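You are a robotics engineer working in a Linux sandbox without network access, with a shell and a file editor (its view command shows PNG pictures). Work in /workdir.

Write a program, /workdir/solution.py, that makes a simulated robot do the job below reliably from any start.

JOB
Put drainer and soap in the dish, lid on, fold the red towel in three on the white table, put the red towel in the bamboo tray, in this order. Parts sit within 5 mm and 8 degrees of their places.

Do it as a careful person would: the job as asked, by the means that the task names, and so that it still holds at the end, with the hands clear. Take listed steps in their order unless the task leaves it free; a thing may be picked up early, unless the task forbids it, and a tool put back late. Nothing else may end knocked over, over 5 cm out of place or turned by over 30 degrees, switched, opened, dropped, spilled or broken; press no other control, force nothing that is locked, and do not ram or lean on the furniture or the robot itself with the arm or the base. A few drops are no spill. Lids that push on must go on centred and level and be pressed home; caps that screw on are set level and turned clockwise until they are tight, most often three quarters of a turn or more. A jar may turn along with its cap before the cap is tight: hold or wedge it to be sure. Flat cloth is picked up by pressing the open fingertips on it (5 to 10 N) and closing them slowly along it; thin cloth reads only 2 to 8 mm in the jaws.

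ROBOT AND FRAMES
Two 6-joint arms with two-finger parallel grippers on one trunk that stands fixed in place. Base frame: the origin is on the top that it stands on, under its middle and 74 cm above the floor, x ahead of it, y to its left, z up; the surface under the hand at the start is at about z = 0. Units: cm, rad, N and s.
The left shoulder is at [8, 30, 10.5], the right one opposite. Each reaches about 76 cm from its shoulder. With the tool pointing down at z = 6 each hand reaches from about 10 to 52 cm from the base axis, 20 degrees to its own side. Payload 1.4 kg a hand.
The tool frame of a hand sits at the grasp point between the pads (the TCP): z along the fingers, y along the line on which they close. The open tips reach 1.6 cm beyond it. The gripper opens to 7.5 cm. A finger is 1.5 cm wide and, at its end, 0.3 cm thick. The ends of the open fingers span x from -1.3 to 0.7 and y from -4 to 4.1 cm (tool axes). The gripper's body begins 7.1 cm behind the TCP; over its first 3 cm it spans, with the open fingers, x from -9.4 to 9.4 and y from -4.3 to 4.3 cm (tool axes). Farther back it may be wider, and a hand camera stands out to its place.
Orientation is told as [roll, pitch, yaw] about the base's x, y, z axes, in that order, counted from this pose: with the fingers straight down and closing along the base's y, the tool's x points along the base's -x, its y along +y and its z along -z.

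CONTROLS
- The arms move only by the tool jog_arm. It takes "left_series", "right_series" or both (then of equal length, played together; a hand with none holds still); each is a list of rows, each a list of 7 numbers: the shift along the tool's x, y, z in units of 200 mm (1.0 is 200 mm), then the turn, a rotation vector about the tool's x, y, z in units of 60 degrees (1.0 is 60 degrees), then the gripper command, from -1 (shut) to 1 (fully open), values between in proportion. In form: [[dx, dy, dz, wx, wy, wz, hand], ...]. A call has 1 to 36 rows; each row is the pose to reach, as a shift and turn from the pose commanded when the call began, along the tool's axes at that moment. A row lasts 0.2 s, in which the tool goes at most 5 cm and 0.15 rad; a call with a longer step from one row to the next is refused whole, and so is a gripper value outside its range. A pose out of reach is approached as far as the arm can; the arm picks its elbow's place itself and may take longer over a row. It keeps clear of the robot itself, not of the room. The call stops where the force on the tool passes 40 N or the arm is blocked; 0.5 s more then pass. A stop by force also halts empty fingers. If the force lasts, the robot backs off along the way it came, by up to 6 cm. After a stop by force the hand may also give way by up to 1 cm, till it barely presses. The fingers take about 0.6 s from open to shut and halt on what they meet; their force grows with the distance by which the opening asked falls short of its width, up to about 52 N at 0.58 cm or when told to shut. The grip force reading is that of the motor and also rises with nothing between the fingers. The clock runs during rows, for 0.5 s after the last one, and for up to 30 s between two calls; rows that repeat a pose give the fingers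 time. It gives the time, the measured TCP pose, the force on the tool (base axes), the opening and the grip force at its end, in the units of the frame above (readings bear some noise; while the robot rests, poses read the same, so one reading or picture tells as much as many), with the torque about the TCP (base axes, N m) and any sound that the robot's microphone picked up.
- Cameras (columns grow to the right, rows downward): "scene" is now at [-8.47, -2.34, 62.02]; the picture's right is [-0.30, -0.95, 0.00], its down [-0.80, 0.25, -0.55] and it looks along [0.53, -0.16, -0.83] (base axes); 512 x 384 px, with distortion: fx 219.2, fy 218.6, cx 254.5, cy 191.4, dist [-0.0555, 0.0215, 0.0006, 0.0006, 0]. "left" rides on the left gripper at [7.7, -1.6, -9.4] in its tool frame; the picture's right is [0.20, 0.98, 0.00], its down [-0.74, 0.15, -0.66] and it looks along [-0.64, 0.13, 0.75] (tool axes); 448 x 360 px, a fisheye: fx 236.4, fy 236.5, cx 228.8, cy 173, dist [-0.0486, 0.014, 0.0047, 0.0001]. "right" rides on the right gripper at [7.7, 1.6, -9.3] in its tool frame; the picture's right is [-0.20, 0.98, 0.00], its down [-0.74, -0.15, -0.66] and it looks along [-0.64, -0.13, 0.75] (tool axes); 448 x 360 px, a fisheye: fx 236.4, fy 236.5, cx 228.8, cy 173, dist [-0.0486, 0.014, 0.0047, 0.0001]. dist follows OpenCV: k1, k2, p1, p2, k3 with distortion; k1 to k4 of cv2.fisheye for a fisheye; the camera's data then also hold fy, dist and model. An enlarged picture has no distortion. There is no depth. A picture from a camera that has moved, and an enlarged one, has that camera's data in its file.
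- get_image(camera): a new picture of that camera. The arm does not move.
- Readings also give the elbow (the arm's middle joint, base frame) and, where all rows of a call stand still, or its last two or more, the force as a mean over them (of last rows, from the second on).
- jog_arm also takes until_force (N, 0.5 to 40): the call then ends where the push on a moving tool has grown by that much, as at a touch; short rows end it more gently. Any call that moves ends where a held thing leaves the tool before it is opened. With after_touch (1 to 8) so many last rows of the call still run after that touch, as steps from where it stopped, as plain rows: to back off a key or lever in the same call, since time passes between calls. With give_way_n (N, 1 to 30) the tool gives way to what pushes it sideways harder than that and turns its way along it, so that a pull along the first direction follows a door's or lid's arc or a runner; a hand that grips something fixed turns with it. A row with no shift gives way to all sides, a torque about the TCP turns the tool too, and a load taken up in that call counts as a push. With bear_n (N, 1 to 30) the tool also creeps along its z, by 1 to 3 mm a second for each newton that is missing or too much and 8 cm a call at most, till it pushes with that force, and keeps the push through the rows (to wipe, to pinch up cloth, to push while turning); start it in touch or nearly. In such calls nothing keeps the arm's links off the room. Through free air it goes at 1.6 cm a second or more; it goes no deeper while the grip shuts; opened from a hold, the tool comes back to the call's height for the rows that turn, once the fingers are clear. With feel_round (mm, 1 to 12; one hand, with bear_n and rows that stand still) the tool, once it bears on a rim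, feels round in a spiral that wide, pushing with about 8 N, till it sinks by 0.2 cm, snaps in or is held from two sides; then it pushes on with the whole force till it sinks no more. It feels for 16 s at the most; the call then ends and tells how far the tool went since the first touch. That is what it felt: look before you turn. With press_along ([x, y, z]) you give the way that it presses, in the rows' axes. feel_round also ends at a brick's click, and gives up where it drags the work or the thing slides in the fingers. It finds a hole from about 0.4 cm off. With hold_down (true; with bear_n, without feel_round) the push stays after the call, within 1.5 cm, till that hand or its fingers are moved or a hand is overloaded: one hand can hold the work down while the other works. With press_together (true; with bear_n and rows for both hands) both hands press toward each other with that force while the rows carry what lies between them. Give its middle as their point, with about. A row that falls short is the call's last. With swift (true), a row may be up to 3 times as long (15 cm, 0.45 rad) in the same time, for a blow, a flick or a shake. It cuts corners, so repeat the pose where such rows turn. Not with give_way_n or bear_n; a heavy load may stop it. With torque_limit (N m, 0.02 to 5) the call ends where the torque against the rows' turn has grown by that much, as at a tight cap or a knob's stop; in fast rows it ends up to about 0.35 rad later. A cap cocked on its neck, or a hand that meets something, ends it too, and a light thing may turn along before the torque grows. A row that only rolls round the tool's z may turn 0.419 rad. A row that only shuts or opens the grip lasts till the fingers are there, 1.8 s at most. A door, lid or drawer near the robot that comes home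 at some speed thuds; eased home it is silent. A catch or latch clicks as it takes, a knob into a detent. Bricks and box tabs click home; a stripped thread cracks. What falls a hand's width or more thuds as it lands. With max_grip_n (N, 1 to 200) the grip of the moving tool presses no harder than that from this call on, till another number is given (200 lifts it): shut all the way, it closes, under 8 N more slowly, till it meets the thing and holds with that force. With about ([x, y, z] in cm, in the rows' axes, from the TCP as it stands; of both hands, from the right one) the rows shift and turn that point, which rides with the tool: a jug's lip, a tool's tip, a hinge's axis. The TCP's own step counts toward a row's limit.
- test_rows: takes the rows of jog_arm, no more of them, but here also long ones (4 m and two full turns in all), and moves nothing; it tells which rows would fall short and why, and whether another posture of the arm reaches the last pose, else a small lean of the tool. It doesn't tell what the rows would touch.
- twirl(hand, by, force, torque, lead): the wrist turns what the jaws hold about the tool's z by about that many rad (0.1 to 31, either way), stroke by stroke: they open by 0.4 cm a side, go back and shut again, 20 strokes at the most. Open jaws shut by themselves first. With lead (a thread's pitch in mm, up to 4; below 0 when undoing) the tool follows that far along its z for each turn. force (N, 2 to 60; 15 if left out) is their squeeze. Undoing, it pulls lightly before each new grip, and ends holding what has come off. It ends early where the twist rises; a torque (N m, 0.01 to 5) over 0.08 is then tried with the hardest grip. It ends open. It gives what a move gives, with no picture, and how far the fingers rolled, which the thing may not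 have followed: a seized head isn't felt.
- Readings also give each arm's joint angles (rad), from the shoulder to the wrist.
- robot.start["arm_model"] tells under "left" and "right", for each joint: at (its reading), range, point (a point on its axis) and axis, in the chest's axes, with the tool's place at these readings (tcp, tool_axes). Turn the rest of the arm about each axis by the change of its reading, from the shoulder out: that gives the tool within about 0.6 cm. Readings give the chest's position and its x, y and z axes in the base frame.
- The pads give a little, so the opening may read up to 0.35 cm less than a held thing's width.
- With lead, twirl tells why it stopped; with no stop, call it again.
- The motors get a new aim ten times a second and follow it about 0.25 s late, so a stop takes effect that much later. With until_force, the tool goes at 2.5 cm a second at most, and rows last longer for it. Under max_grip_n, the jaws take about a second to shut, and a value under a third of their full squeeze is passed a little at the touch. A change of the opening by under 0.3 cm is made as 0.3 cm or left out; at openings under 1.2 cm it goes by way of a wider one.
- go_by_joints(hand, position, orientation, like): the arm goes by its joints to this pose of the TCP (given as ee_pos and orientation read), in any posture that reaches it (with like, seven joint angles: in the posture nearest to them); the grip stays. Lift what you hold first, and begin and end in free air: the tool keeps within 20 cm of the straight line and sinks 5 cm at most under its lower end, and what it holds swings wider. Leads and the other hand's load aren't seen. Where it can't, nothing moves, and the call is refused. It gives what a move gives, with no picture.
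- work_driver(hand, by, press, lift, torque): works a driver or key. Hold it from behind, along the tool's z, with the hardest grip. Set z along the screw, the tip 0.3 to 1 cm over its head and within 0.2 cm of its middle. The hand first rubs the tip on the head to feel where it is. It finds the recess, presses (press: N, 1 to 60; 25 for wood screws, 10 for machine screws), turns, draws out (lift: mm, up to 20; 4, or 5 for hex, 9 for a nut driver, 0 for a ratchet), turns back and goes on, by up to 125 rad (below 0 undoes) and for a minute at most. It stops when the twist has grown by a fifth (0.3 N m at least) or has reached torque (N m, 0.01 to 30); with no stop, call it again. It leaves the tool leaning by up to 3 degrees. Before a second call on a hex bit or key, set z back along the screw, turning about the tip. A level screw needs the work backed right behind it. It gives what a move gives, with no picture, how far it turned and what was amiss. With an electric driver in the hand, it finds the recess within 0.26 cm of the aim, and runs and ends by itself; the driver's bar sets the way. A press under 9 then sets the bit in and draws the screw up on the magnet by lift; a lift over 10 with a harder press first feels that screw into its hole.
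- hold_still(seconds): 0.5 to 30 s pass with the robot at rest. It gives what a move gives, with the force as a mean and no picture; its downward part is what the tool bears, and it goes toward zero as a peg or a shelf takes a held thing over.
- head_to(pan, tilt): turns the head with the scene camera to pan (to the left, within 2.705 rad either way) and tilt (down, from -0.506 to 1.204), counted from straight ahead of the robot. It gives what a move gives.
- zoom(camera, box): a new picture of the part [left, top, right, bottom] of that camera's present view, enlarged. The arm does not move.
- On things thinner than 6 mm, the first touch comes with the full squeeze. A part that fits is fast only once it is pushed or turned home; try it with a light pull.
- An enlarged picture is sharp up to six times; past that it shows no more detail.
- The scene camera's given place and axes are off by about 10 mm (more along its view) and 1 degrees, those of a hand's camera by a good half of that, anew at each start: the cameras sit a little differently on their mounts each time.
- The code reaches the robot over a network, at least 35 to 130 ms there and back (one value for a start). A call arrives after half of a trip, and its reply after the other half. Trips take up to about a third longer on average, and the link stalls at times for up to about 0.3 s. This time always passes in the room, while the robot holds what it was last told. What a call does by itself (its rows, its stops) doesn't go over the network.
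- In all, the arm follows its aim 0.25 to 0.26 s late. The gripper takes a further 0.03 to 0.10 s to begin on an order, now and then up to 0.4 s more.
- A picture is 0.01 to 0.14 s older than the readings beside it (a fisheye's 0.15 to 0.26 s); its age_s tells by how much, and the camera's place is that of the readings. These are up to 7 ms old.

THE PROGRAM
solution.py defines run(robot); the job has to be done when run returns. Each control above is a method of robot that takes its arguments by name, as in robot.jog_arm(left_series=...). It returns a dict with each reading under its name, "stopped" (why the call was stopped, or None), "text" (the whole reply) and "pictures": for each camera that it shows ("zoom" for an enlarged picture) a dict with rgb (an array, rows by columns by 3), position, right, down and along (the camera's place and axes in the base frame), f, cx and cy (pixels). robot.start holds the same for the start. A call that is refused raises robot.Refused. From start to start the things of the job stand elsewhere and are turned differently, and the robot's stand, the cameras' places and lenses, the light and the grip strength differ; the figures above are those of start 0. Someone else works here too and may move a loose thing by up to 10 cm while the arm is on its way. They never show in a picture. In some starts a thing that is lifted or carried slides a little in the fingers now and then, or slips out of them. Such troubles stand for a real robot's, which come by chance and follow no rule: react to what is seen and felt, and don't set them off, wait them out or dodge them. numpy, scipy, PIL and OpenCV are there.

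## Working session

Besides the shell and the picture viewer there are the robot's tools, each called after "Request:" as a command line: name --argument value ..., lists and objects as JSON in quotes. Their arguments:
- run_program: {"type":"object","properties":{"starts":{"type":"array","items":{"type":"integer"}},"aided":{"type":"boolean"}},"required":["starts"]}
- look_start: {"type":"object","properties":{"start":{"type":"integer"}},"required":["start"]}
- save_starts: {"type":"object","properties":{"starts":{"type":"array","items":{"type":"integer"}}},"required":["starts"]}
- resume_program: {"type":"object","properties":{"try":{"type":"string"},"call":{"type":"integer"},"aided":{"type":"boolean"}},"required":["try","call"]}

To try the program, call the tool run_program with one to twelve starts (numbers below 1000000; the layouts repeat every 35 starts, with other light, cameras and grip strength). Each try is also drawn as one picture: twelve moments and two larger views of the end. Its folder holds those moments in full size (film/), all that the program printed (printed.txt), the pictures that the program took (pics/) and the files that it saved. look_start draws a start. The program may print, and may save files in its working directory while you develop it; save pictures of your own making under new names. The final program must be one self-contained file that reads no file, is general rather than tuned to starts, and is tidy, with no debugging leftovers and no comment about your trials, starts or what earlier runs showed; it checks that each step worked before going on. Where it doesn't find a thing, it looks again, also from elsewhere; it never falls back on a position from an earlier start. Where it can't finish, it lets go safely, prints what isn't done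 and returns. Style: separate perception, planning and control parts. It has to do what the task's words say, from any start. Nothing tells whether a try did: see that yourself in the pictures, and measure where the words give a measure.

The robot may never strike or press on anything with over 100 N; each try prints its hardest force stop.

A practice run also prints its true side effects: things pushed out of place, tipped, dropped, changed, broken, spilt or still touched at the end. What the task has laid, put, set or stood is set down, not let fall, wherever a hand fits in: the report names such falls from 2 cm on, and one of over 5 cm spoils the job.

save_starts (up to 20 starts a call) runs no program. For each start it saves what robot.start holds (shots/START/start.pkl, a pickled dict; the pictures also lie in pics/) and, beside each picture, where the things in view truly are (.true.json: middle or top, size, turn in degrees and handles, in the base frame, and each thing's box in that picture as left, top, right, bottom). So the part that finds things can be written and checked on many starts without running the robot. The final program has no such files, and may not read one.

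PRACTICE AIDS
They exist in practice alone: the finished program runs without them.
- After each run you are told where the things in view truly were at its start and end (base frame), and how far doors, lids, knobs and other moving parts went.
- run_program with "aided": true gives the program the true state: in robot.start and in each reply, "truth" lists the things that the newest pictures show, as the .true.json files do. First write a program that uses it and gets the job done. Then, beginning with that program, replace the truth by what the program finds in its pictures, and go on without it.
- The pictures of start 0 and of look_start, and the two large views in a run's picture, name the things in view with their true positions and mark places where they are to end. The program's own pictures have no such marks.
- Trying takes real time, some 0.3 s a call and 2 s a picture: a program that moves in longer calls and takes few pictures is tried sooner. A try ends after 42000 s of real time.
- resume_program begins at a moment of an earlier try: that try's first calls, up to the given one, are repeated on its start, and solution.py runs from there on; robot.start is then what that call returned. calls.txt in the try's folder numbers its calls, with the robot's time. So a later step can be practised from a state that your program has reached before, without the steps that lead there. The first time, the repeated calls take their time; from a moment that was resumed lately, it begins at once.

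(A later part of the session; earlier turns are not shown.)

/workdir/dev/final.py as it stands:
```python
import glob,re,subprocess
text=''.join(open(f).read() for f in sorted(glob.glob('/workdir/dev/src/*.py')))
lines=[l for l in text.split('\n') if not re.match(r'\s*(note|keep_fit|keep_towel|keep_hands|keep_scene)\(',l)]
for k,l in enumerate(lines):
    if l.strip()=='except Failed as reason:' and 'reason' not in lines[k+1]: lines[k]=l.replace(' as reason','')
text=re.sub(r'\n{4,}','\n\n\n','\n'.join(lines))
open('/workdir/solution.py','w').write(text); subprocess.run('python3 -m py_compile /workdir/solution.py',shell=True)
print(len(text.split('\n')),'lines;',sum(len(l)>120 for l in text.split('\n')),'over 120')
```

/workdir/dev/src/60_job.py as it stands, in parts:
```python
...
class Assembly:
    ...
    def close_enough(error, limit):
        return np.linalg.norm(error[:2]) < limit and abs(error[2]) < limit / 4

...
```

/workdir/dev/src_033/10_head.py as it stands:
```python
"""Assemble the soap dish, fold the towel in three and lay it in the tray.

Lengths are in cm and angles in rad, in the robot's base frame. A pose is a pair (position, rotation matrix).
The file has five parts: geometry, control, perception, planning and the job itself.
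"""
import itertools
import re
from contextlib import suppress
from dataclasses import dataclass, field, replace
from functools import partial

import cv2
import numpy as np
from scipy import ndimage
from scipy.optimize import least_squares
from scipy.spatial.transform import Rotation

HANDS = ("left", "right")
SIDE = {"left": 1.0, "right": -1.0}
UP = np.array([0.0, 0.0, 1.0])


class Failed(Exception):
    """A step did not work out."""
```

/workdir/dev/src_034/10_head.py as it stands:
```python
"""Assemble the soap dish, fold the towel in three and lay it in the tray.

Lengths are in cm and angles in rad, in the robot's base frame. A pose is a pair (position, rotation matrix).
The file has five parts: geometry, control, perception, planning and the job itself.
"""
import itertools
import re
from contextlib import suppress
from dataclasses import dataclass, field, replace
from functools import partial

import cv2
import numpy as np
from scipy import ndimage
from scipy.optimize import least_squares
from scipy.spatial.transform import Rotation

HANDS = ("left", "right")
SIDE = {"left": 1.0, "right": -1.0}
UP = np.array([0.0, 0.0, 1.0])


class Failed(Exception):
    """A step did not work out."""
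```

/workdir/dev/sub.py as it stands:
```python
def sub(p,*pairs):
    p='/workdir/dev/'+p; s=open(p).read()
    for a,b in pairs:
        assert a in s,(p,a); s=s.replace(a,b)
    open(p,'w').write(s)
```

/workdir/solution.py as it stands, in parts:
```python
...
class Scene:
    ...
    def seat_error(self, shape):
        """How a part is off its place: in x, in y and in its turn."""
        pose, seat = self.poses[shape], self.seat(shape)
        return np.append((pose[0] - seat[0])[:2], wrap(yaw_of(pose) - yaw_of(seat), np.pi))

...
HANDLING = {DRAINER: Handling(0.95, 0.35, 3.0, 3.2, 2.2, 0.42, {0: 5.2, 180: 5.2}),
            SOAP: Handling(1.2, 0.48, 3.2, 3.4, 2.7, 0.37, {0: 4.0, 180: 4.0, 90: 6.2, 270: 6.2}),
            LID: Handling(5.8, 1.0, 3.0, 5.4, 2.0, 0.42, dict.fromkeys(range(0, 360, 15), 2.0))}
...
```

```bash
cd /workdir && cat dev/src/60_job.py dev/src/70_run.py
```

```text
# ======================================================================================================================
# The job: getting about and looking round
# ======================================================================================================================

class Workplace:
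    """The robot at its table: moves the hands through free air and keeps the scene up to date."""

    HEAD_TILT = 1.0

    def __init__(self, robot):
        self.arms = Arms(robot)
        self.eyes = Eyes(self.arms)
        self.scene = None
        self.pan = None

    def begin(self):
        """Draws both arms back, sets the scene camera right and finds the table."""
        self.play({hand: np.linspace(self.arms.joints(hand), PARKED, 30) for hand in HANDS}, OPEN)
        self.turn_head(0.0)
        if not self.eyes.calibrate_scene():
            self.eyes.calibrate_scene()
        self.scene = Scene(find_table(self.eyes.look("scene")))
        note('table', self.scene.table[0], np.degrees(yaw_of(self.scene.table)), self.eyes.correction['scene'])

    def turn_head(self, pan):
        if pan != self.pan:
            self.arms.call("head_to", pan=pan, tilt=self.HEAD_TILT)
            self.pan = pan

    def play(self, paths, opening):
        """Moves the arms together along paths of joint angles."""
        count = int(max(rows_needed(hand, path)[-1] for hand, path in paths.items())) + 1
        poses = {hand: [(*forward(hand, joints), opening) for joints in spread_over(hand, path, count)]
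                 for hand, path in paths.items()}
        if not self.arms.follow(poses):
            raise Failed("an arm was stopped on its way")

    def travel(self, hand, joints, opening, scene=None):
        """Takes an empty hand to these joint angles, round all that is known to be in the way."""
        if joints is None or joint_room(joints) < 0:
            raise Failed(f"the {hand} hand cannot reach its aim")
        self.arms.check_aim(hand)
        start, other = inverse(hand, *self.arms.aim[hand]), other_hand(hand)
        start = self.arms.joints(hand) if joint_room(start) < -0.05 else start
        if np.abs(joints - start).max() > 0.03:
            path = joint_path(hand, start, joints, opening, Obstacles(scene or self.scene),
                              arm_spheres(other, self.arms.joints(other), OPEN))
            if path is None:
                raise Failed(f"the {hand} arm finds no free way")
            self.play({hand: path}, opening)

    def park(self, swing=0.0):
        """Draws the arms back, swung outward by this angle, the one that is farther from there first."""
        goal = PARKED - [swing, 0, 0, 0, 0, 0]
        for hand in sorted(HANDS, key=lambda hand: -np.abs(self.arms.joints(hand) - goal).sum()):
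            self.travel(hand, goal, OPEN)

    def viewpoints(self):
        """Brings one camera after another into place: the head's past the arms, then those of the hands."""
        for swing, pan in ((0.0, 0.0), (0.9, 0.0), (-0.5, 0.0), (0.9, -0.6), (0.9, 0.6)):
            self.park(swing)
            self.turn_head(pan)
            yield "scene"
        for hand, swing in itertools.product(HANDS[::-1], (0.8, 0.0, -0.8)):
            self.park()
            self.travel(hand, LOOKOUT - [swing, 0, 0, 0, 0, 0], OPEN)
            yield hand

    def survey(self, needed, optional=()):
        """Finds the towel and these things, the needed ones from as many viewpoints as it takes."""
        missing = [shape for shape in THINGS if shape in (*needed, *optional)]
        for count, camera in enumerate(self.viewpoints()):
            whole = self.eyes.look(camera)
            for shape in list(missing):
                pose = find_thing(self.eyes, camera, whole, shape, self.scene)
                if pose is not None:
                    self.scene.poses[shape] = pose
                    missing.remove(shape)
            if count == 0:
                self.scene.cloth = cloth_points(whole, self.scene.table)
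                self.scene.clutter = find_clutter(whole, self.scene)
            if not set(missing) & set(needed):
                return
        raise Failed(f"the {missing[0].name} is nowhere to be seen")


# ======================================================================================================================
# The job: the soap dish
# ======================================================================================================================

class Assembly:
    """Puts the drainer, the soap and the lid in their places."""

    ORDER = (DRAINER, SOAP, LID)
    GRIP_FORCE = 25

    def __init__(self, workplace):
        self.place, self.arms, self.eyes = workplace, workplace.arms, workplace.eyes
        self.held, self.misses = None, 0

    def run(self):
        """Moves one part after another until both a hand's camera and the head's show them all in their places."""
        scene, seated = self.place.scene, 0
        for _ in range(24):
            shape = next((later for later in self.ORDER[:seated:-1] if scene.on_dish(later)), self.ORDER[seated])
            try:
                error = self.move(shape, shape is self.ORDER[seated] and not scene.on_dish(LID))
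            except Failed as reason:
                note('failed', reason)
                error = self.let_go()
            self.look()
            note('seat error', shape.name, scene.seat_error(shape), error, truth_error(shape))
            if error is not None and self.close_enough((error + scene.seat_error(shape)) / 2, HANDLING[shape].tolerance):
                seated += 1
            while not all(map(self.still_seated, self.ORDER[:seated])) and not scene.on_dish(LID):
                seated -= 1
            if seated == len(self.ORDER):
                return
        raise Failed(f"the {self.ORDER[seated].name} is not in its place")

    def look(self):
        """Finds the dish and those parts that no other one covers."""
        self.place.survey((LID,), (DISH,))
        if not self.place.scene.on_dish(LID):
            self.place.survey((SOAP, DISH), (DRAINER,))
            if not self.place.scene.on_dish(SOAP):
                self.place.survey((DRAINER,))

    @staticmethod
    def close_enough(error, limit):
        return np.linalg.norm(error[:2]) < limit and abs(error[2]) < limit / 4

    def still_seated(self, shape):
        return self.close_enough(self.place.scene.seat_error(shape), 0.9)

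    def move(self, shape, into_dish):
        """Takes a part to the dish or to a spare place. If it now sits in the dish, tells how far off it is."""
        scene = self.place.scene
        free = shape is LID or (self.misses < 3 and (scene.in_dish(shape) or not scene.on_dish(shape)))
        transfer = free and plan_transfer(shape, scene, into_dish)
        if not transfer:
            return self.make_room(shape)
        note('plan', shape.name, transfer.hand, np.arccos(-transfer.grip[1][2, 2]), transfer.width, transfer.into_dish)
        dish = self.preview(transfer) if shape is LID and transfer.into_dish else None
        self.take(shape, transfer)
        return self.seat(shape, dish) if transfer.into_dish else self.set_aside(shape, transfer.goal)

    def make_room(self, shape):
        """For a part that can't be moved as things stand: takes the lid away, or draws the part into the clear."""
        scene, self.misses = self.place.scene, 0
        if shape is LID:
            raise Failed("no hand can move the lid")
        lid_is_near = distance(scene.poses[LID][0], scene.poses[DISH][0]) < 12.5
        if lid_is_near and (scene.in_dish(shape) or room_round(shape, scene) > 2.5):
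            self.move(LID, False)
        else:
            self.nudge(shape, *plan_nudge(shape, scene))

    def nudge(self, shape, hand, rot, shift):
        """Presses the shut fingers on the part and draws it along."""
        scene = self.place.scene
        note('nudge', shape.name, hand, np.arccos(-rot[2, 2]), shift)
        touching = tcp_for(raised(scene.poses[shape], shape.height)[0], rot), rot
        self.place.travel(hand, inverse(hand, *raised(touching, HOVER)), OPEN)
        seen = fit_by_hand(self.eyes.look(hand), shape, scene.poses, 2.0, ASKEW, sure=0.3)
        touching = tcp_for(placed(shape.height * UP, seen), rot), rot
        self.arms.set_jaws([hand], 0.0)
        self.arms.settle({hand: raised(touching, 0.8)}, shift=1.0)
        path = [within_reach(hand, (touching[0] + share * (shift - 0.5 * UP), rot)) for share in np.linspace(0, 1.3, 6)]
        self.arms.follow({hand: [pressing(hand, pose, 7.0) for pose in path[:1] + path]}, shift=0.8)
        note('nudged', self.arms.pose(hand)[0] - touching[0], self.arms.reading[hand + '_wrist_force'])
        self.arms.settle({hand: within_reach(hand, raised(self.arms.pose(hand), HOVER))}, shift=1.5)

    def preview(self, transfer):
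        """The dish as the hand sees it from where it will hold the lid, which then hides most of it."""
        hand, scene = transfer.hand, transfer.scene
        high, low = (compose((at_height(transfer.goal[0], height), transfer.goal[1]), transfer.grip)
                     for height in (HANDLING[LID].over_dish, ABOVE_RIM))
        self.place.travel(hand, inverse(hand, *high), OPEN, scene)
        self.arms.settle({hand: low})
        return fit_by_hand(self.eyes.look(hand), DISH, scene.poses, 2.0)

    def take(self, shape, transfer):
        """Grips the part where the hand's camera shows it, and lifts it."""
        hand, poses, start = transfer.hand, dict(transfer.scene.poses), transfer.scene.poses[shape]
        self.misses += 1
        if transfer.scene.in_dish(shape):
            transfer.grip = raised(transfer.grip, max(ABOVE_RIM - lowest_tip(compose(start, transfer.grip)), 0))
        self.place.travel(hand, reaching(hand, raised(compose(start, transfer.grip), HOVER), 0.3), OPEN, transfer.scene)
        self.straddle(transfer, poses)
        self.arms.set_jaws([hand], 0.0, max_grip_n=self.GRIP_FORCE)
        self.held = transfer
        if not self.holding():
            self.release()
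            raise Failed(f"the fingers did not close on the {shape.name}")
        near_dish, self.misses = distance(start[0], poses[DISH][0]) < 12, 0
        height = HANDLING[shape].over_dish if near_dish else HANDLING[shape].carry_height
        self.arms.settle({hand: raised(self.arms.pose(hand), height - start[0][2])})
        transfer.grip = compose(inverted(self.in_hand(shape, self.eyes.look(hand), poses[DISH])), self.arms.pose(hand))

    def straddle(self, transfer, poses):
        """Centres the open fingers over the part by the hand's camera, and lowers them to either side of it."""
        shape, hand, trim = transfer.shape, transfer.hand, np.zeros(3)
        spread = ASKEW if transfer.scene.on_dish(shape) else IN_AIR
        for count in range(6):
            poses[shape] = fit_by_hand(self.eyes.look(hand), shape, poses, 0.0 if count else 2.0, spread)
            goal = compose(poses[shape], transfer.grip)
            sideways = at_height(goal[0] - self.arms.pose(hand)[0], 0.0) @ goal[1][:, 1]
            if count and abs(sideways) < 0.22 * (transfer.opening - transfer.width):
                break
            trim = self.arms.approach(hand, (*raised(goal, 1.8), transfer.opening), trim, shift=2.0)
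        for _ in range(3):
            trim = self.arms.approach(hand, goal, trim, shift=2.0)
            miss = np.linalg.norm(self.arms.pose(hand)[0] - goal[0])
            note('at grip', self.arms.pose(hand)[0] - goal[0], count)
            if miss < 0.45:
                break
        if miss > 0.9:
            self.arms.settle({hand: within_reach(hand, raised(self.arms.pose(hand), HOVER))})
            raise Failed(f"the fingers do not get round the {shape.name}")

    def holding(self):
        note('width', self.arms.width(self.held.hand), self.arms.reading[self.held.hand + '_gripper_force'])
        return abs(self.arms.width(self.held.hand) - self.held.width) < 0.7

    def held_pose(self):
        return compose(self.arms.pose(self.held.hand), inverted(self.held.grip))

    def in_hand(self, shape, view, dish):
        """Where the picture shows the part that is in the fingers."""
        if not self.holding():
            raise Failed(f"the {shape.name} has slipped")
        return fit_by_hand(view, shape, {**self.held.scene.poses, shape: self.held_pose(), DISH: dish}, 0.0, IN_HAND)

    def carry(self, shape, goal):
        held = self.held
        path = carry_path(shape, held.hand, held.grip, self.held_pose(), goal, held.scene, most_lean=0.12)
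        if path is None:
            raise Failed(f"there is no way to carry the {shape.name}")
        if not self.arms.follow({held.hand: path}, shift=3.0):
            raise Failed(f"carrying the {shape.name} was cut short")

    def seat(self, shape, previewed):
        """Carries the part over the dish, lines it up by the hand's camera, sets it down and looks how it sits."""
        transfer, handling = self.held, HANDLING[shape]
        hand, dish = transfer.hand, previewed or transfer.scene.poses[DISH]
        self.carry(shape, (at_height(transfer.goal[0], handling.over_dish), transfer.goal[1]))
        stage, trim = 0, np.zeros(3)
        for count in range(16):
            view = self.eyes.look(hand)
            part = self.in_hand(shape, view, dish)
            dish = fit_by_hand(view, DISH, {DISH: previewed or dish, shape: part}, 0.0 if count or previewed else 1.6,
                               REVISITED if previewed else NEXT_SIGHT if count else FIRST_SIGHT)
            tool, off = self.arms.pose(hand), distance(compose(inverted(dish), part)[0], (0, 0))
            note('relative', compose(inverted(dish), part)[0], np.degrees(wrap(yaw_of(part) - yaw_of(dish), np.pi)), 'true', truth_error(shape))
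            stage = stage + 1 if off < (0.5, 0.2, 0.2)[stage] + 0.015 * count else 0
            if stage == 3:
                break
            bottom = max(SEAT[shape] - 0.05, ABOVE_RIM - lowest_tip(compose(inverted(part), tool)))
            goal = lined_up(tool, part, dish, (handling.last_check + 1.0, handling.last_check, bottom)[stage])
            trim = self.arms.approach(hand, goal, trim * [1, 1, stage < 2], shift=0.8)
        else:
            raise Failed(f"the {shape.name} cannot be lined up")
        if shape is LID:
            self.rock(hand, goal)
        self.release()
        self.place.scene.poses[shape] = transfer.goal
        return seating_error(self.eyes.look(hand), shape, dish)

    def rock(self, hand, pose):
        """Presses lightly and goes round in a small circle, so that the lid finds its way over the rim."""
        middle, rot = pressing(hand, forward(hand, reaching(hand, pose, 0.16)), 2.5)
        ring = 0.42 * at_height(direction(np.arange(0, 7.1, 0.785)), 0)
        self.arms.track({hand: [within_reach(hand, (middle + step, rot)) for step in (0, *ring, 0)]})

    def set_aside(self, shape, goal):
        self.carry(shape, (at_height(goal[0], HANDLING[shape].carry_height), goal[1]))
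        self.arms.settle({self.held.hand: compose(raised(goal, -0.3), self.held.grip)}, shift=1.0)
        self.release()
        self.place.scene.poses[shape] = goal

    def release(self):
        """Opens the fingers and lifts them; where something keeps them from opening, tries again a little higher."""
        hand, self.held = self.held.hand, None
        opening = min(self.arms.width(hand) + 1.9, OPEN)
        for _ in range(4):
            self.arms.set_jaws([hand], opening)
            if self.arms.width(hand) > opening - 0.7:
                break
            note('blocked', self.arms.width(hand))
            self.arms.set_jaws([hand], 0.0)
            self.arms.settle({hand: raised(self.arms.pose(hand), 0.35)})
        self.arms.settle({hand: raised(self.arms.pose(hand), HOVER)}, shift=1.5, max_grip_n=200)

    def let_go(self):
        """After a mishap: sets down what is still in the fingers, on a free place nearby."""
        if self.held and self.arms.width(self.held.hand) > 1.0:
            shape, now = self.held.shape, self.held_pose()
            scene = replace(self.held.scene, poses={**self.held.scene.poses, shape: now})
            for xy in spare_places(shape, scene, now[0])[:20]:
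                try:
                    return self.set_aside(shape, standing(xy, yaw_of(now)))
                except Failed:
                    continue
        if self.held:
            self.release()


# ======================================================================================================================
# The job as a whole
# ======================================================================================================================

class Job:
    """Takes the steps in their order and tells what is left undone."""

    def __init__(self, robot):
        self.place = Workplace(robot)
        self.undone = []

    def attempt(self, step, what):
        try:
            step()
        except Failed as reason:
            self.undone.append(f"{what}: {reason}")
            return False
        return True

    def run(self):
        if not self.attempt(self.place.begin, "the whole job"):
            return self.undone
        if self.attempt(self.assemble_dish, "the soap dish, and so the towel"):
            lid = self.place.scene.poses[LID]
            self.attempt(self.put_towel_away, "the towel")
            self.attempt(partial(self.check_lid, lid), "the soap dish")
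        self.attempt(self.place.park, "drawing the hands back")
        return self.undone

    def assemble_dish(self):
        self.place.survey(THINGS)
        Assembly(self.place).run()
        note('PARTS', [truth_error(s) for s in Assembly.ORDER])

    def put_towel_away(self):
        sliding = Sliding(self.place)
        folding = Folding(self.place, sliding)
        for _ in range(2):
            try:
                folding.run()
            finally:
                self.attempt(sliding.put_back, "putting the tray back")
            if folding.stowed(folding.look()):
                return
        raise Failed("it does not stay folded in the tray")

    def check_lid(self, seated):
        self.place.survey((LID,))
        if distance(self.place.scene.poses[LID][0], seated[0]) > 2.0:
            raise Failed("the lid has moved since it was put on")


def run(robot):
    undone = Job(robot).run()
    note('END', undone)
    print("Not done: " + "; ".join(undone) + "." if undone else "The job is done.")
```

```bash
cd /workdir && cat dev/src/62_job_towel.py; python3 -m pyflakes solution.py 2>&1 | head
```

```text
# ======================================================================================================================
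# The job: the towel
# ======================================================================================================================

class Sliding:
    """Slides the tray about by its rim, and back to where it stood."""

    def __init__(self, workplace):
        self.place, self.arms, self.eyes, self.scene = workplace, workplace.arms, workplace.eyes, workplace.scene
        self.home = None

    def slide(self, hand, grip, poses):
        if self.home is None:
            self.home = berth_of(poses[0])
        note('slide', hand, grip[0], np.arccos(-grip[1][2, 2]), berth_of(poses[0]), berth_of(poses[-1]))
        self.place.travel(hand, reaching(hand, raised(compose(poses[0], grip), HOVER + 1), 0.3), OPEN)
        offset = find_rim(self.eyes.look(hand), poses[0], tip_of(grip))
        position, rot = compose(poses[0], grip)
        for height in (2.2, 0.0):
            self.arms.settle({hand: (position + offset + height * UP, rot, RIM_OPENING)}, shift=0.8)
        self.arms.set_jaws([hand], 0.0, max_grip_n=200)
        try:
            self.pull(hand, offset, poses)
        finally:
            self.arms.go({hand: self.arms.pose(hand)})
            self.arms.set_jaws([hand], RIM_OPENING)
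            self.arms.go({hand: within_reach(hand, raised(self.arms.pose(hand), HOVER + 1))}, shift=1.5)

    def pull(self, hand, offset, poses):
        """Takes the tray along these poses, the held side just off the table; the readings are off by `offset`."""
        grip = compose(inverted((poses[0][0] + offset, poses[0][1])), self.arms.pose(hand))
        note('rim', self.arms.width(hand), grip[0])
        if abs(self.arms.width(hand) - RIM_WIDTH) > 0.5:
            raise Failed("the fingers did not close on the tray's rim")
        path = [compose((pose[0] + offset + 0.5 * UP, pose[1]), grip) for pose in poses]
        played = self.arms.track({hand: [within_reach(hand, pose) for pose in path]}, shift=2.0, turn=0.07, ease=True)
        self.scene.poses[TRAY] = poses[-1]
        if not played:
            raise Failed("the tray has slipped or caught")
        self.arms.insist(hand, within_reach(hand, raised(path[-1], -0.3)))
        note('slid', self.arms.pose(hand)[0] - path[-1][0], rotation_vector(self.arms.pose(hand)[1] @ path[-1][1].T), self.arms.width(hand), self.arms.reading[hand + '_wrist_force'])
        self.arms.settle({hand: raised(path[-1], -0.5)})

    def astray(self):
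        """How far the tray is from where it stood; a turn counts as much as it shifts the tray's ends."""
        if self.home is None:
            return 0.0
        change = way_to(self.scene, self.home)
        note('tray off', change[:2], np.degrees(change[2]))
        return max(distance(change, (0, 0)), abs(change[2]) * TRAY.half[0])

    def put_back(self):
        for good_enough in (1.5, 2.0, 2.5, 3.0, 3.5, 3.5, np.inf):
            self.place.survey((TRAY,))
            slide = self.astray() > good_enough and slide_to(self.scene, self.home)
            if not slide:
                break
            with suppress(Failed):
                self.slide(*slide)
        if self.astray() > 4.0:
            raise Failed("the tray does not stand where it stood")


class Folding:
    """Spreads the towel, folds it in three and lays it in the tray."""

    def __init__(self, workplace, sliding):
        self.place, self.arms, self.eyes, self.scene = workplace, workplace.arms, workplace.eyes, workplace.scene
        self.sliding = sliding
        self.hold, self.yaw = None, 0.0  # how the hands hold the towel, and abreast of which heading
        self.dropped = []  # where they last let go of it
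        self.folded = None  # once it is folded: the heading toward its lowest edge
        self.head = None  # where the head's camera saw it from
        self.doubted = False  # whether a hand's camera has just failed to find it

    def run(self):
        """Looks at the towel and does whatever it needs next, until it lies folded in the tray."""
        setbacks = 0
        for _ in range(24):
            try:
                towel = self.look()
                if self.stowed(towel):
                    return
                self.advance(towel, setbacks)
                setbacks = 0
            except Failed as reason:
                note('failed', reason)
                setbacks += 1
                self.let_go()
        raise Failed("the towel does not lie folded in the tray")

    def stowed(self, towel):
        return self.folded is not None and towel.outside(self.scene.poses[TRAY]) < 0.15 and towel.is_stack(leeway=1.5)

    def advance(self, towel, setbacks):
        """Does the next step. After several setbacks in a row, it turns to other ways than the best one."""
        on_table = towel.outside(self.scene.poses[TRAY]) > 0.9
        if self.folded is not None and towel.is_stack() and on_table and setbacks < 5:
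            return self.stow(towel)
        slide = on_table and setbacks < 2 and plan_clearing(self.scene)
        if slide:
            return self.sliding.slide(*slide)
        moves, self.folded = list(itertools.islice(self.options(towel), max(setbacks, 1))), None
        if not moves:
            raise Failed("the towel's corners are out of reach")
        return self.fold(moves[-1]) if moves[-1].stroke is FOLD else self.spread(moves[-1])

    def options(self, towel):
        """Ways to go on, the best first. A towel that has been lifted before is least tangled where it hung lowest."""
        loose = towel.corners_clear_of(self.dropped)
        yield from plan_folds(towel, self.scene)
        yield from plan_spreads(towel.open_edges() + towel.likely_edges(loose), self.scene)
        yield from plan_tugs(loose, self.scene)
        yield from plan_tugs(towel.corners, self.scene)

    def look(self):
        self.scene.poses = {shape: self.scene.poses[shape] for shape in (TRAY, LID)}
        self.place.survey((), (TRAY, LID))
        self.scene.poses[DISH] = standing(self.scene.poses[LID][0], yaw_of(self.scene.poses[LID]))
        if len(self.scene.cloth) < 10:
            raise Failed("the towel is nowhere to be seen")
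        middle = (self.scene.cloth.min(0) + self.scene.cloth.max(0)) / 2
        view = self.eyes.enlarge("scene", self.eyes.look("scene"), middle + (self.scene.cloth - middle) * 1.35)
        towel, self.head = Towel(view, middle), view.position
        keep_towel(view, towel)
        return towel

    def spread(self, move):
        self.take(move)
        self.stroke(move.site, move.stroke)
        self.release(0.0)

    def lower_edge(self, site, reach):
        marks = at_height(at_site(site, *every((-reach - 5, reach + 5), (-reach - 14, reach + 14)).T), 0.0)
        return lower_edge(self.eyes.enlarge("scene", self.eyes.look("scene"), marks), site, reach)

    def fold(self, move):
        """Lets the hanging towel's lower edge settle on the table, then lays the rest to and fro over it."""
        self.take(move)
        for _ in range(3):
            self.stroke(move.site, TOUCH_DOWN, FIRST_LAYER + ZIGZAG)
            edge = self.lower_edge(move.site, 7.0)
            if edge is not None:
                self.stroke(edge, FIRST_LAYER, ZIGZAG)
                settled = self.lower_edge(edge, 3.0)
                self.stroke(edge if settled is None else settled, ZIGZAG)
                self.folded = self.yaw + np.pi
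                return self.release(0.5)
        raise Failed("the towel's lower edge does not lie straight")

    def stow(self, towel):
        """Lays the folded towel in the tray or, if that is out of reach, fetches it."""
        middle, along, _, width = towel.box()
        across = self.folded + wrap(along + np.pi / 2 - self.folded, np.pi)
        move, slide = plan_stow(np.array([*middle, across, width - 0.5]), self.scene)
        if slide:
            return self.sliding.slide(*slide)
        self.take(move)
        self.stroke(move.site, LAY_IN)
        self.release(0.5, 6.0)

    def take(self, move):
        """Pinches the cloth up with each hand; a hand that comes up empty tries again."""
        pinches = dict(move.pinches)
        for hand, pinch in pinches.items():
            note('pinch', hand, pinch.spot, np.arccos(-pinch.rot[2, 2]), pinch.cost)
            self.place.travel(hand, inverse(hand, *hover_pose(hand, pinch, CLOTH_HOVER)), OPEN)
        self.hold, self.yaw = move.hold, move.yaw
        for tries_left in (2, 1, 0):
            self.arms.settle({hand: (*hover_pose(hand, pinch, 3.0 + pinch.nip.rise / 2), pinch.nip.opening)
                              for hand, pinch in pinches.items()})
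            pinches = {hand: self.aimed(hand, pinch) for hand, pinch in pinches.items()}
            self.press(pinches)
            note('pressed', {hand: (tip_of(self.arms.pose(hand)) - at_height(pinch.spot, 0), self.arms.reading[hand + '_wrist_force']) for hand, pinch in pinches.items()})
            keep_hands(self.eyes, pinches, 'pressed')
            self.arms.set_jaws(pinches, 0.0)
            self.arms.follow({hand: [hover_pose(hand, pinch, height) for height in (1.0, LIFTED)]
                              for hand, pinch in pinches.items()}, shift=2.5)
            for hand in pinches:
                self.arms.check_aim(hand)
            note('lifted', {hand: self.arms.width(hand) for hand in pinches})
            keep_hands(self.eyes, pinches, 'lifted')
            pinches = {hand: pinch for hand, pinch in pinches.items()
                       if self.arms.width(hand) < (pinch.nip if tries_left else AT_EDGE).thickness}
            if not pinches:
                self.doubted = False
                return
        raise Failed("the fingers get no hold of the towel")

    def aimed(self, hand, pinch):
        """The pinch, moved to where the hand's own camera shows its place on the cloth."""
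        view = self.eyes.look(hand)
        if pinch.nip is AT_STACK:
            tip, score = find_end(view, pinch.corner)
        else:
            tip, _, score = find_corner(view, pinch.corner.tip, pinch.corner.inward, reach=3.0 + pinch.nip.rise / 3)
            note('flat', hand, tip - pinch.corner.tip)
            tip = seen_twice(tip, view.position, pinch.corner.tip, self.head, pinch.nip.rise)
        note('aimed', hand, tip - pinch.corner.tip, score)
        if score < 0.45 and not self.doubted:
            self.doubted = True
            raise Failed("the towel is not where it was seen")
        if score < 0.75:
            return pinch
        return replace(pinch, corner=replace(pinch.corner, tip=tip), spot=pinch.spot + tip - pinch.corner.tip)

    def press(self, pinches):
        """Sets the open fingers on the cloth; at a stack, the outer one slides under its edge before they press."""
        paths = {}
        for hand, pinch in pinches.items():
            above = self.arms.overshoot(hand, hover_pose(hand, pinch, pinch.nip.height + 1.2))
            touching = within_reach(hand, raised(above, -1.2))
            force = 4.0 if pinch.nip.slide else pinch.nip.press
            paths[hand] = [above, above, touching, pressing(hand, touching, force)]
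        self.arms.follow(paths, shift=1.1, max_grip_n=200)
        goals = {hand: slid_under(hand, pinch, self.arms.pose(hand))
                 for hand, pinch in pinches.items() if pinch.nip.slide}
        if goals:
            self.arms.settle(goals, shift=0.8)
            self.arms.go({hand: pressing(hand, self.arms.aim[hand], pinches[hand].nip.press) for hand in goals})

    def stroke(self, site, legs, later=()):
        """Plays the legs of a stroke at a site, in postures from which the later ones can follow."""
        paths = plan_stroke(self.hold, self.arms.aim, self.yaw, site, [*legs, *later], rigid_things(self.scene))
        if paths is None:
            raise Failed("the arms cannot lay the towel there")
        self.yaw = site[2]
        for leg in paths[:len(legs)]:
            played = self.arms.track(leg, shift=4.0, ease=True)
            keep_scene(self.eyes, site, 'leg')
            if not played or min(map(self.arms.width, leg)) < AT_EDGE.thickness:
                raise Failed("the towel has slipped or caught")

    def release(self, ahead, opening=5.0):
        """Opens the fingers while moving on by this share of the opening, so that none drags the cloth; lifts them."""
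        hands, self.hold = list(self.hold.grips), None
        if any(self.arms.opening[hand] == 0 and self.arms.width(hand) > AT_EDGE.thickness for hand in hands):
            self.dropped = [tip_of(self.arms.pose(hand)) for hand in hands]
        ways = {hand: withdrawal(self.arms.aim[hand], self.yaw, ahead * opening) for hand in hands}
        self.arms.follow({hand: [(*within_reach(hand, pose), opening) for pose in way] for hand, way in ways.items()})
        keep_hands(self.eyes, hands, 'released')

    def let_go(self):
        """After a mishap: lays down whatever the fingers still hold, as flat as it will go."""
        if self.hold is None:
            return
        if self.hold.half < 0:
            self.hold, self.yaw = self.hold.turned_round(), wrap(self.yaw + np.pi)
        for rank in RANKS:
            tips = np.array([tip_of(self.arms.pose(hand)) for hand in self.hold.grips])
            if tips[:, 2].max() < 8:
                break
            slack = replace(self.hold, half=0.4 * distance(tips[0], tips[-1]), hanging=LOOSE, landing=LOOSE)
            site = spread_sites(self.scene)[rank]
            for leg in plan_stroke(slack, self.arms.aim, self.yaw, site, SPREAD, rigid_things(self.scene)) or ():
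                self.yaw = site[2]
                if not self.arms.follow(leg, shift=4.0, ease=True):
                    break
        self.release(0.0)
python3.13: No module named pyflakes
```

```bash
cd /workdir/dev && python3 - <<'E'
from sub import sub
sub('src/60_job.py',("""            if error is not None and self.close_enough((error + scene.seat_error(shape)) / 2, HANDLING[shape].tolerance):
""","""            tolerance = HANDLING[shape].tolerance
            if error is not None and self.close_enough((error + scene.seat_error(shape)) / 2, tolerance):
"""))
import glob
for f in sorted(glob.glob('src/*.py'))[1:]:
    t=open(f).read()
    open(f,'w').write('\n\n'+t.strip('\n')+'\n')
f='src/10_head.py'; t=open(f).read(); open(f,'w').write(t.strip('\n')+'\n')
E
python3 final.py; cd ..; python3 - <<'E'
import ast,re,collections
src=open('solution.py').read(); tree=ast.parse(src)
words=collections.Counter(re.findall(r'[A-Za-z_]\w*',src))
for n in ast.walk(tree):
    if isinstance(n,(ast.FunctionDef,ast.ClassDef)) and words[n.name]<2: print('unused def',n.name)
    if isinstance(n,ast.FunctionDef):
        st={x.id for x in ast.walk(n) if isinstance(x,ast.Name) and isinstance(x.ctx,ast.Store)}|{a.arg for a in n.args.args}
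        ld={x.id for x in ast.walk(n) if isinstance(x,ast.Name) and isinstance(x.ctx,ast.Load)}
        u=st-ld-{'_','self','cls'}
        if u: print('unused var',n.name,u)
loads={x.id for x in ast.walk(tree) if isinstance(x,ast.Name) and isinstance(x.ctx,ast.Load)}
attrs={x.attr for x in ast.walk(tree) if isinstance(x,ast.Attribute) and isinstance(x.ctx,ast.Load)}
for n in tree.body:
    if isinstance(n,ast.Assign):
        for t in ast.walk(n.targets[0]):
            if isinstance(t,ast.Name) and t.id not in loads: print('unused const',t.id)
    if isinstance(n,(ast.Import,ast.ImportFrom)):
        for a in n.names:
            if (a.asname or a.name) not in loads: print('unused import',a.name)
    if isinstance(n,(ast.FunctionDef,ast.ClassDef)) and n.name not in loads: print('unloaded',n.name)
    if isinstance(n,ast.ClassDef):
        for m in n.body:
            if isinstance(m,ast.FunctionDef) and m.name not in attrs and not m.name.startswith('__'): print('unused method',n.name,m.name)
            if isinstance(m,ast.AnnAssign) and m.target.id not in attrs: print('unused field',n.name,m.target.id)
E
grep -nEi 'truth|note\(|keep_|trial|earlier run|start [0-9]|debug|open\(|pickle' solution.py
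```

```text
2648 lines; 0 over 120
unloaded run
```

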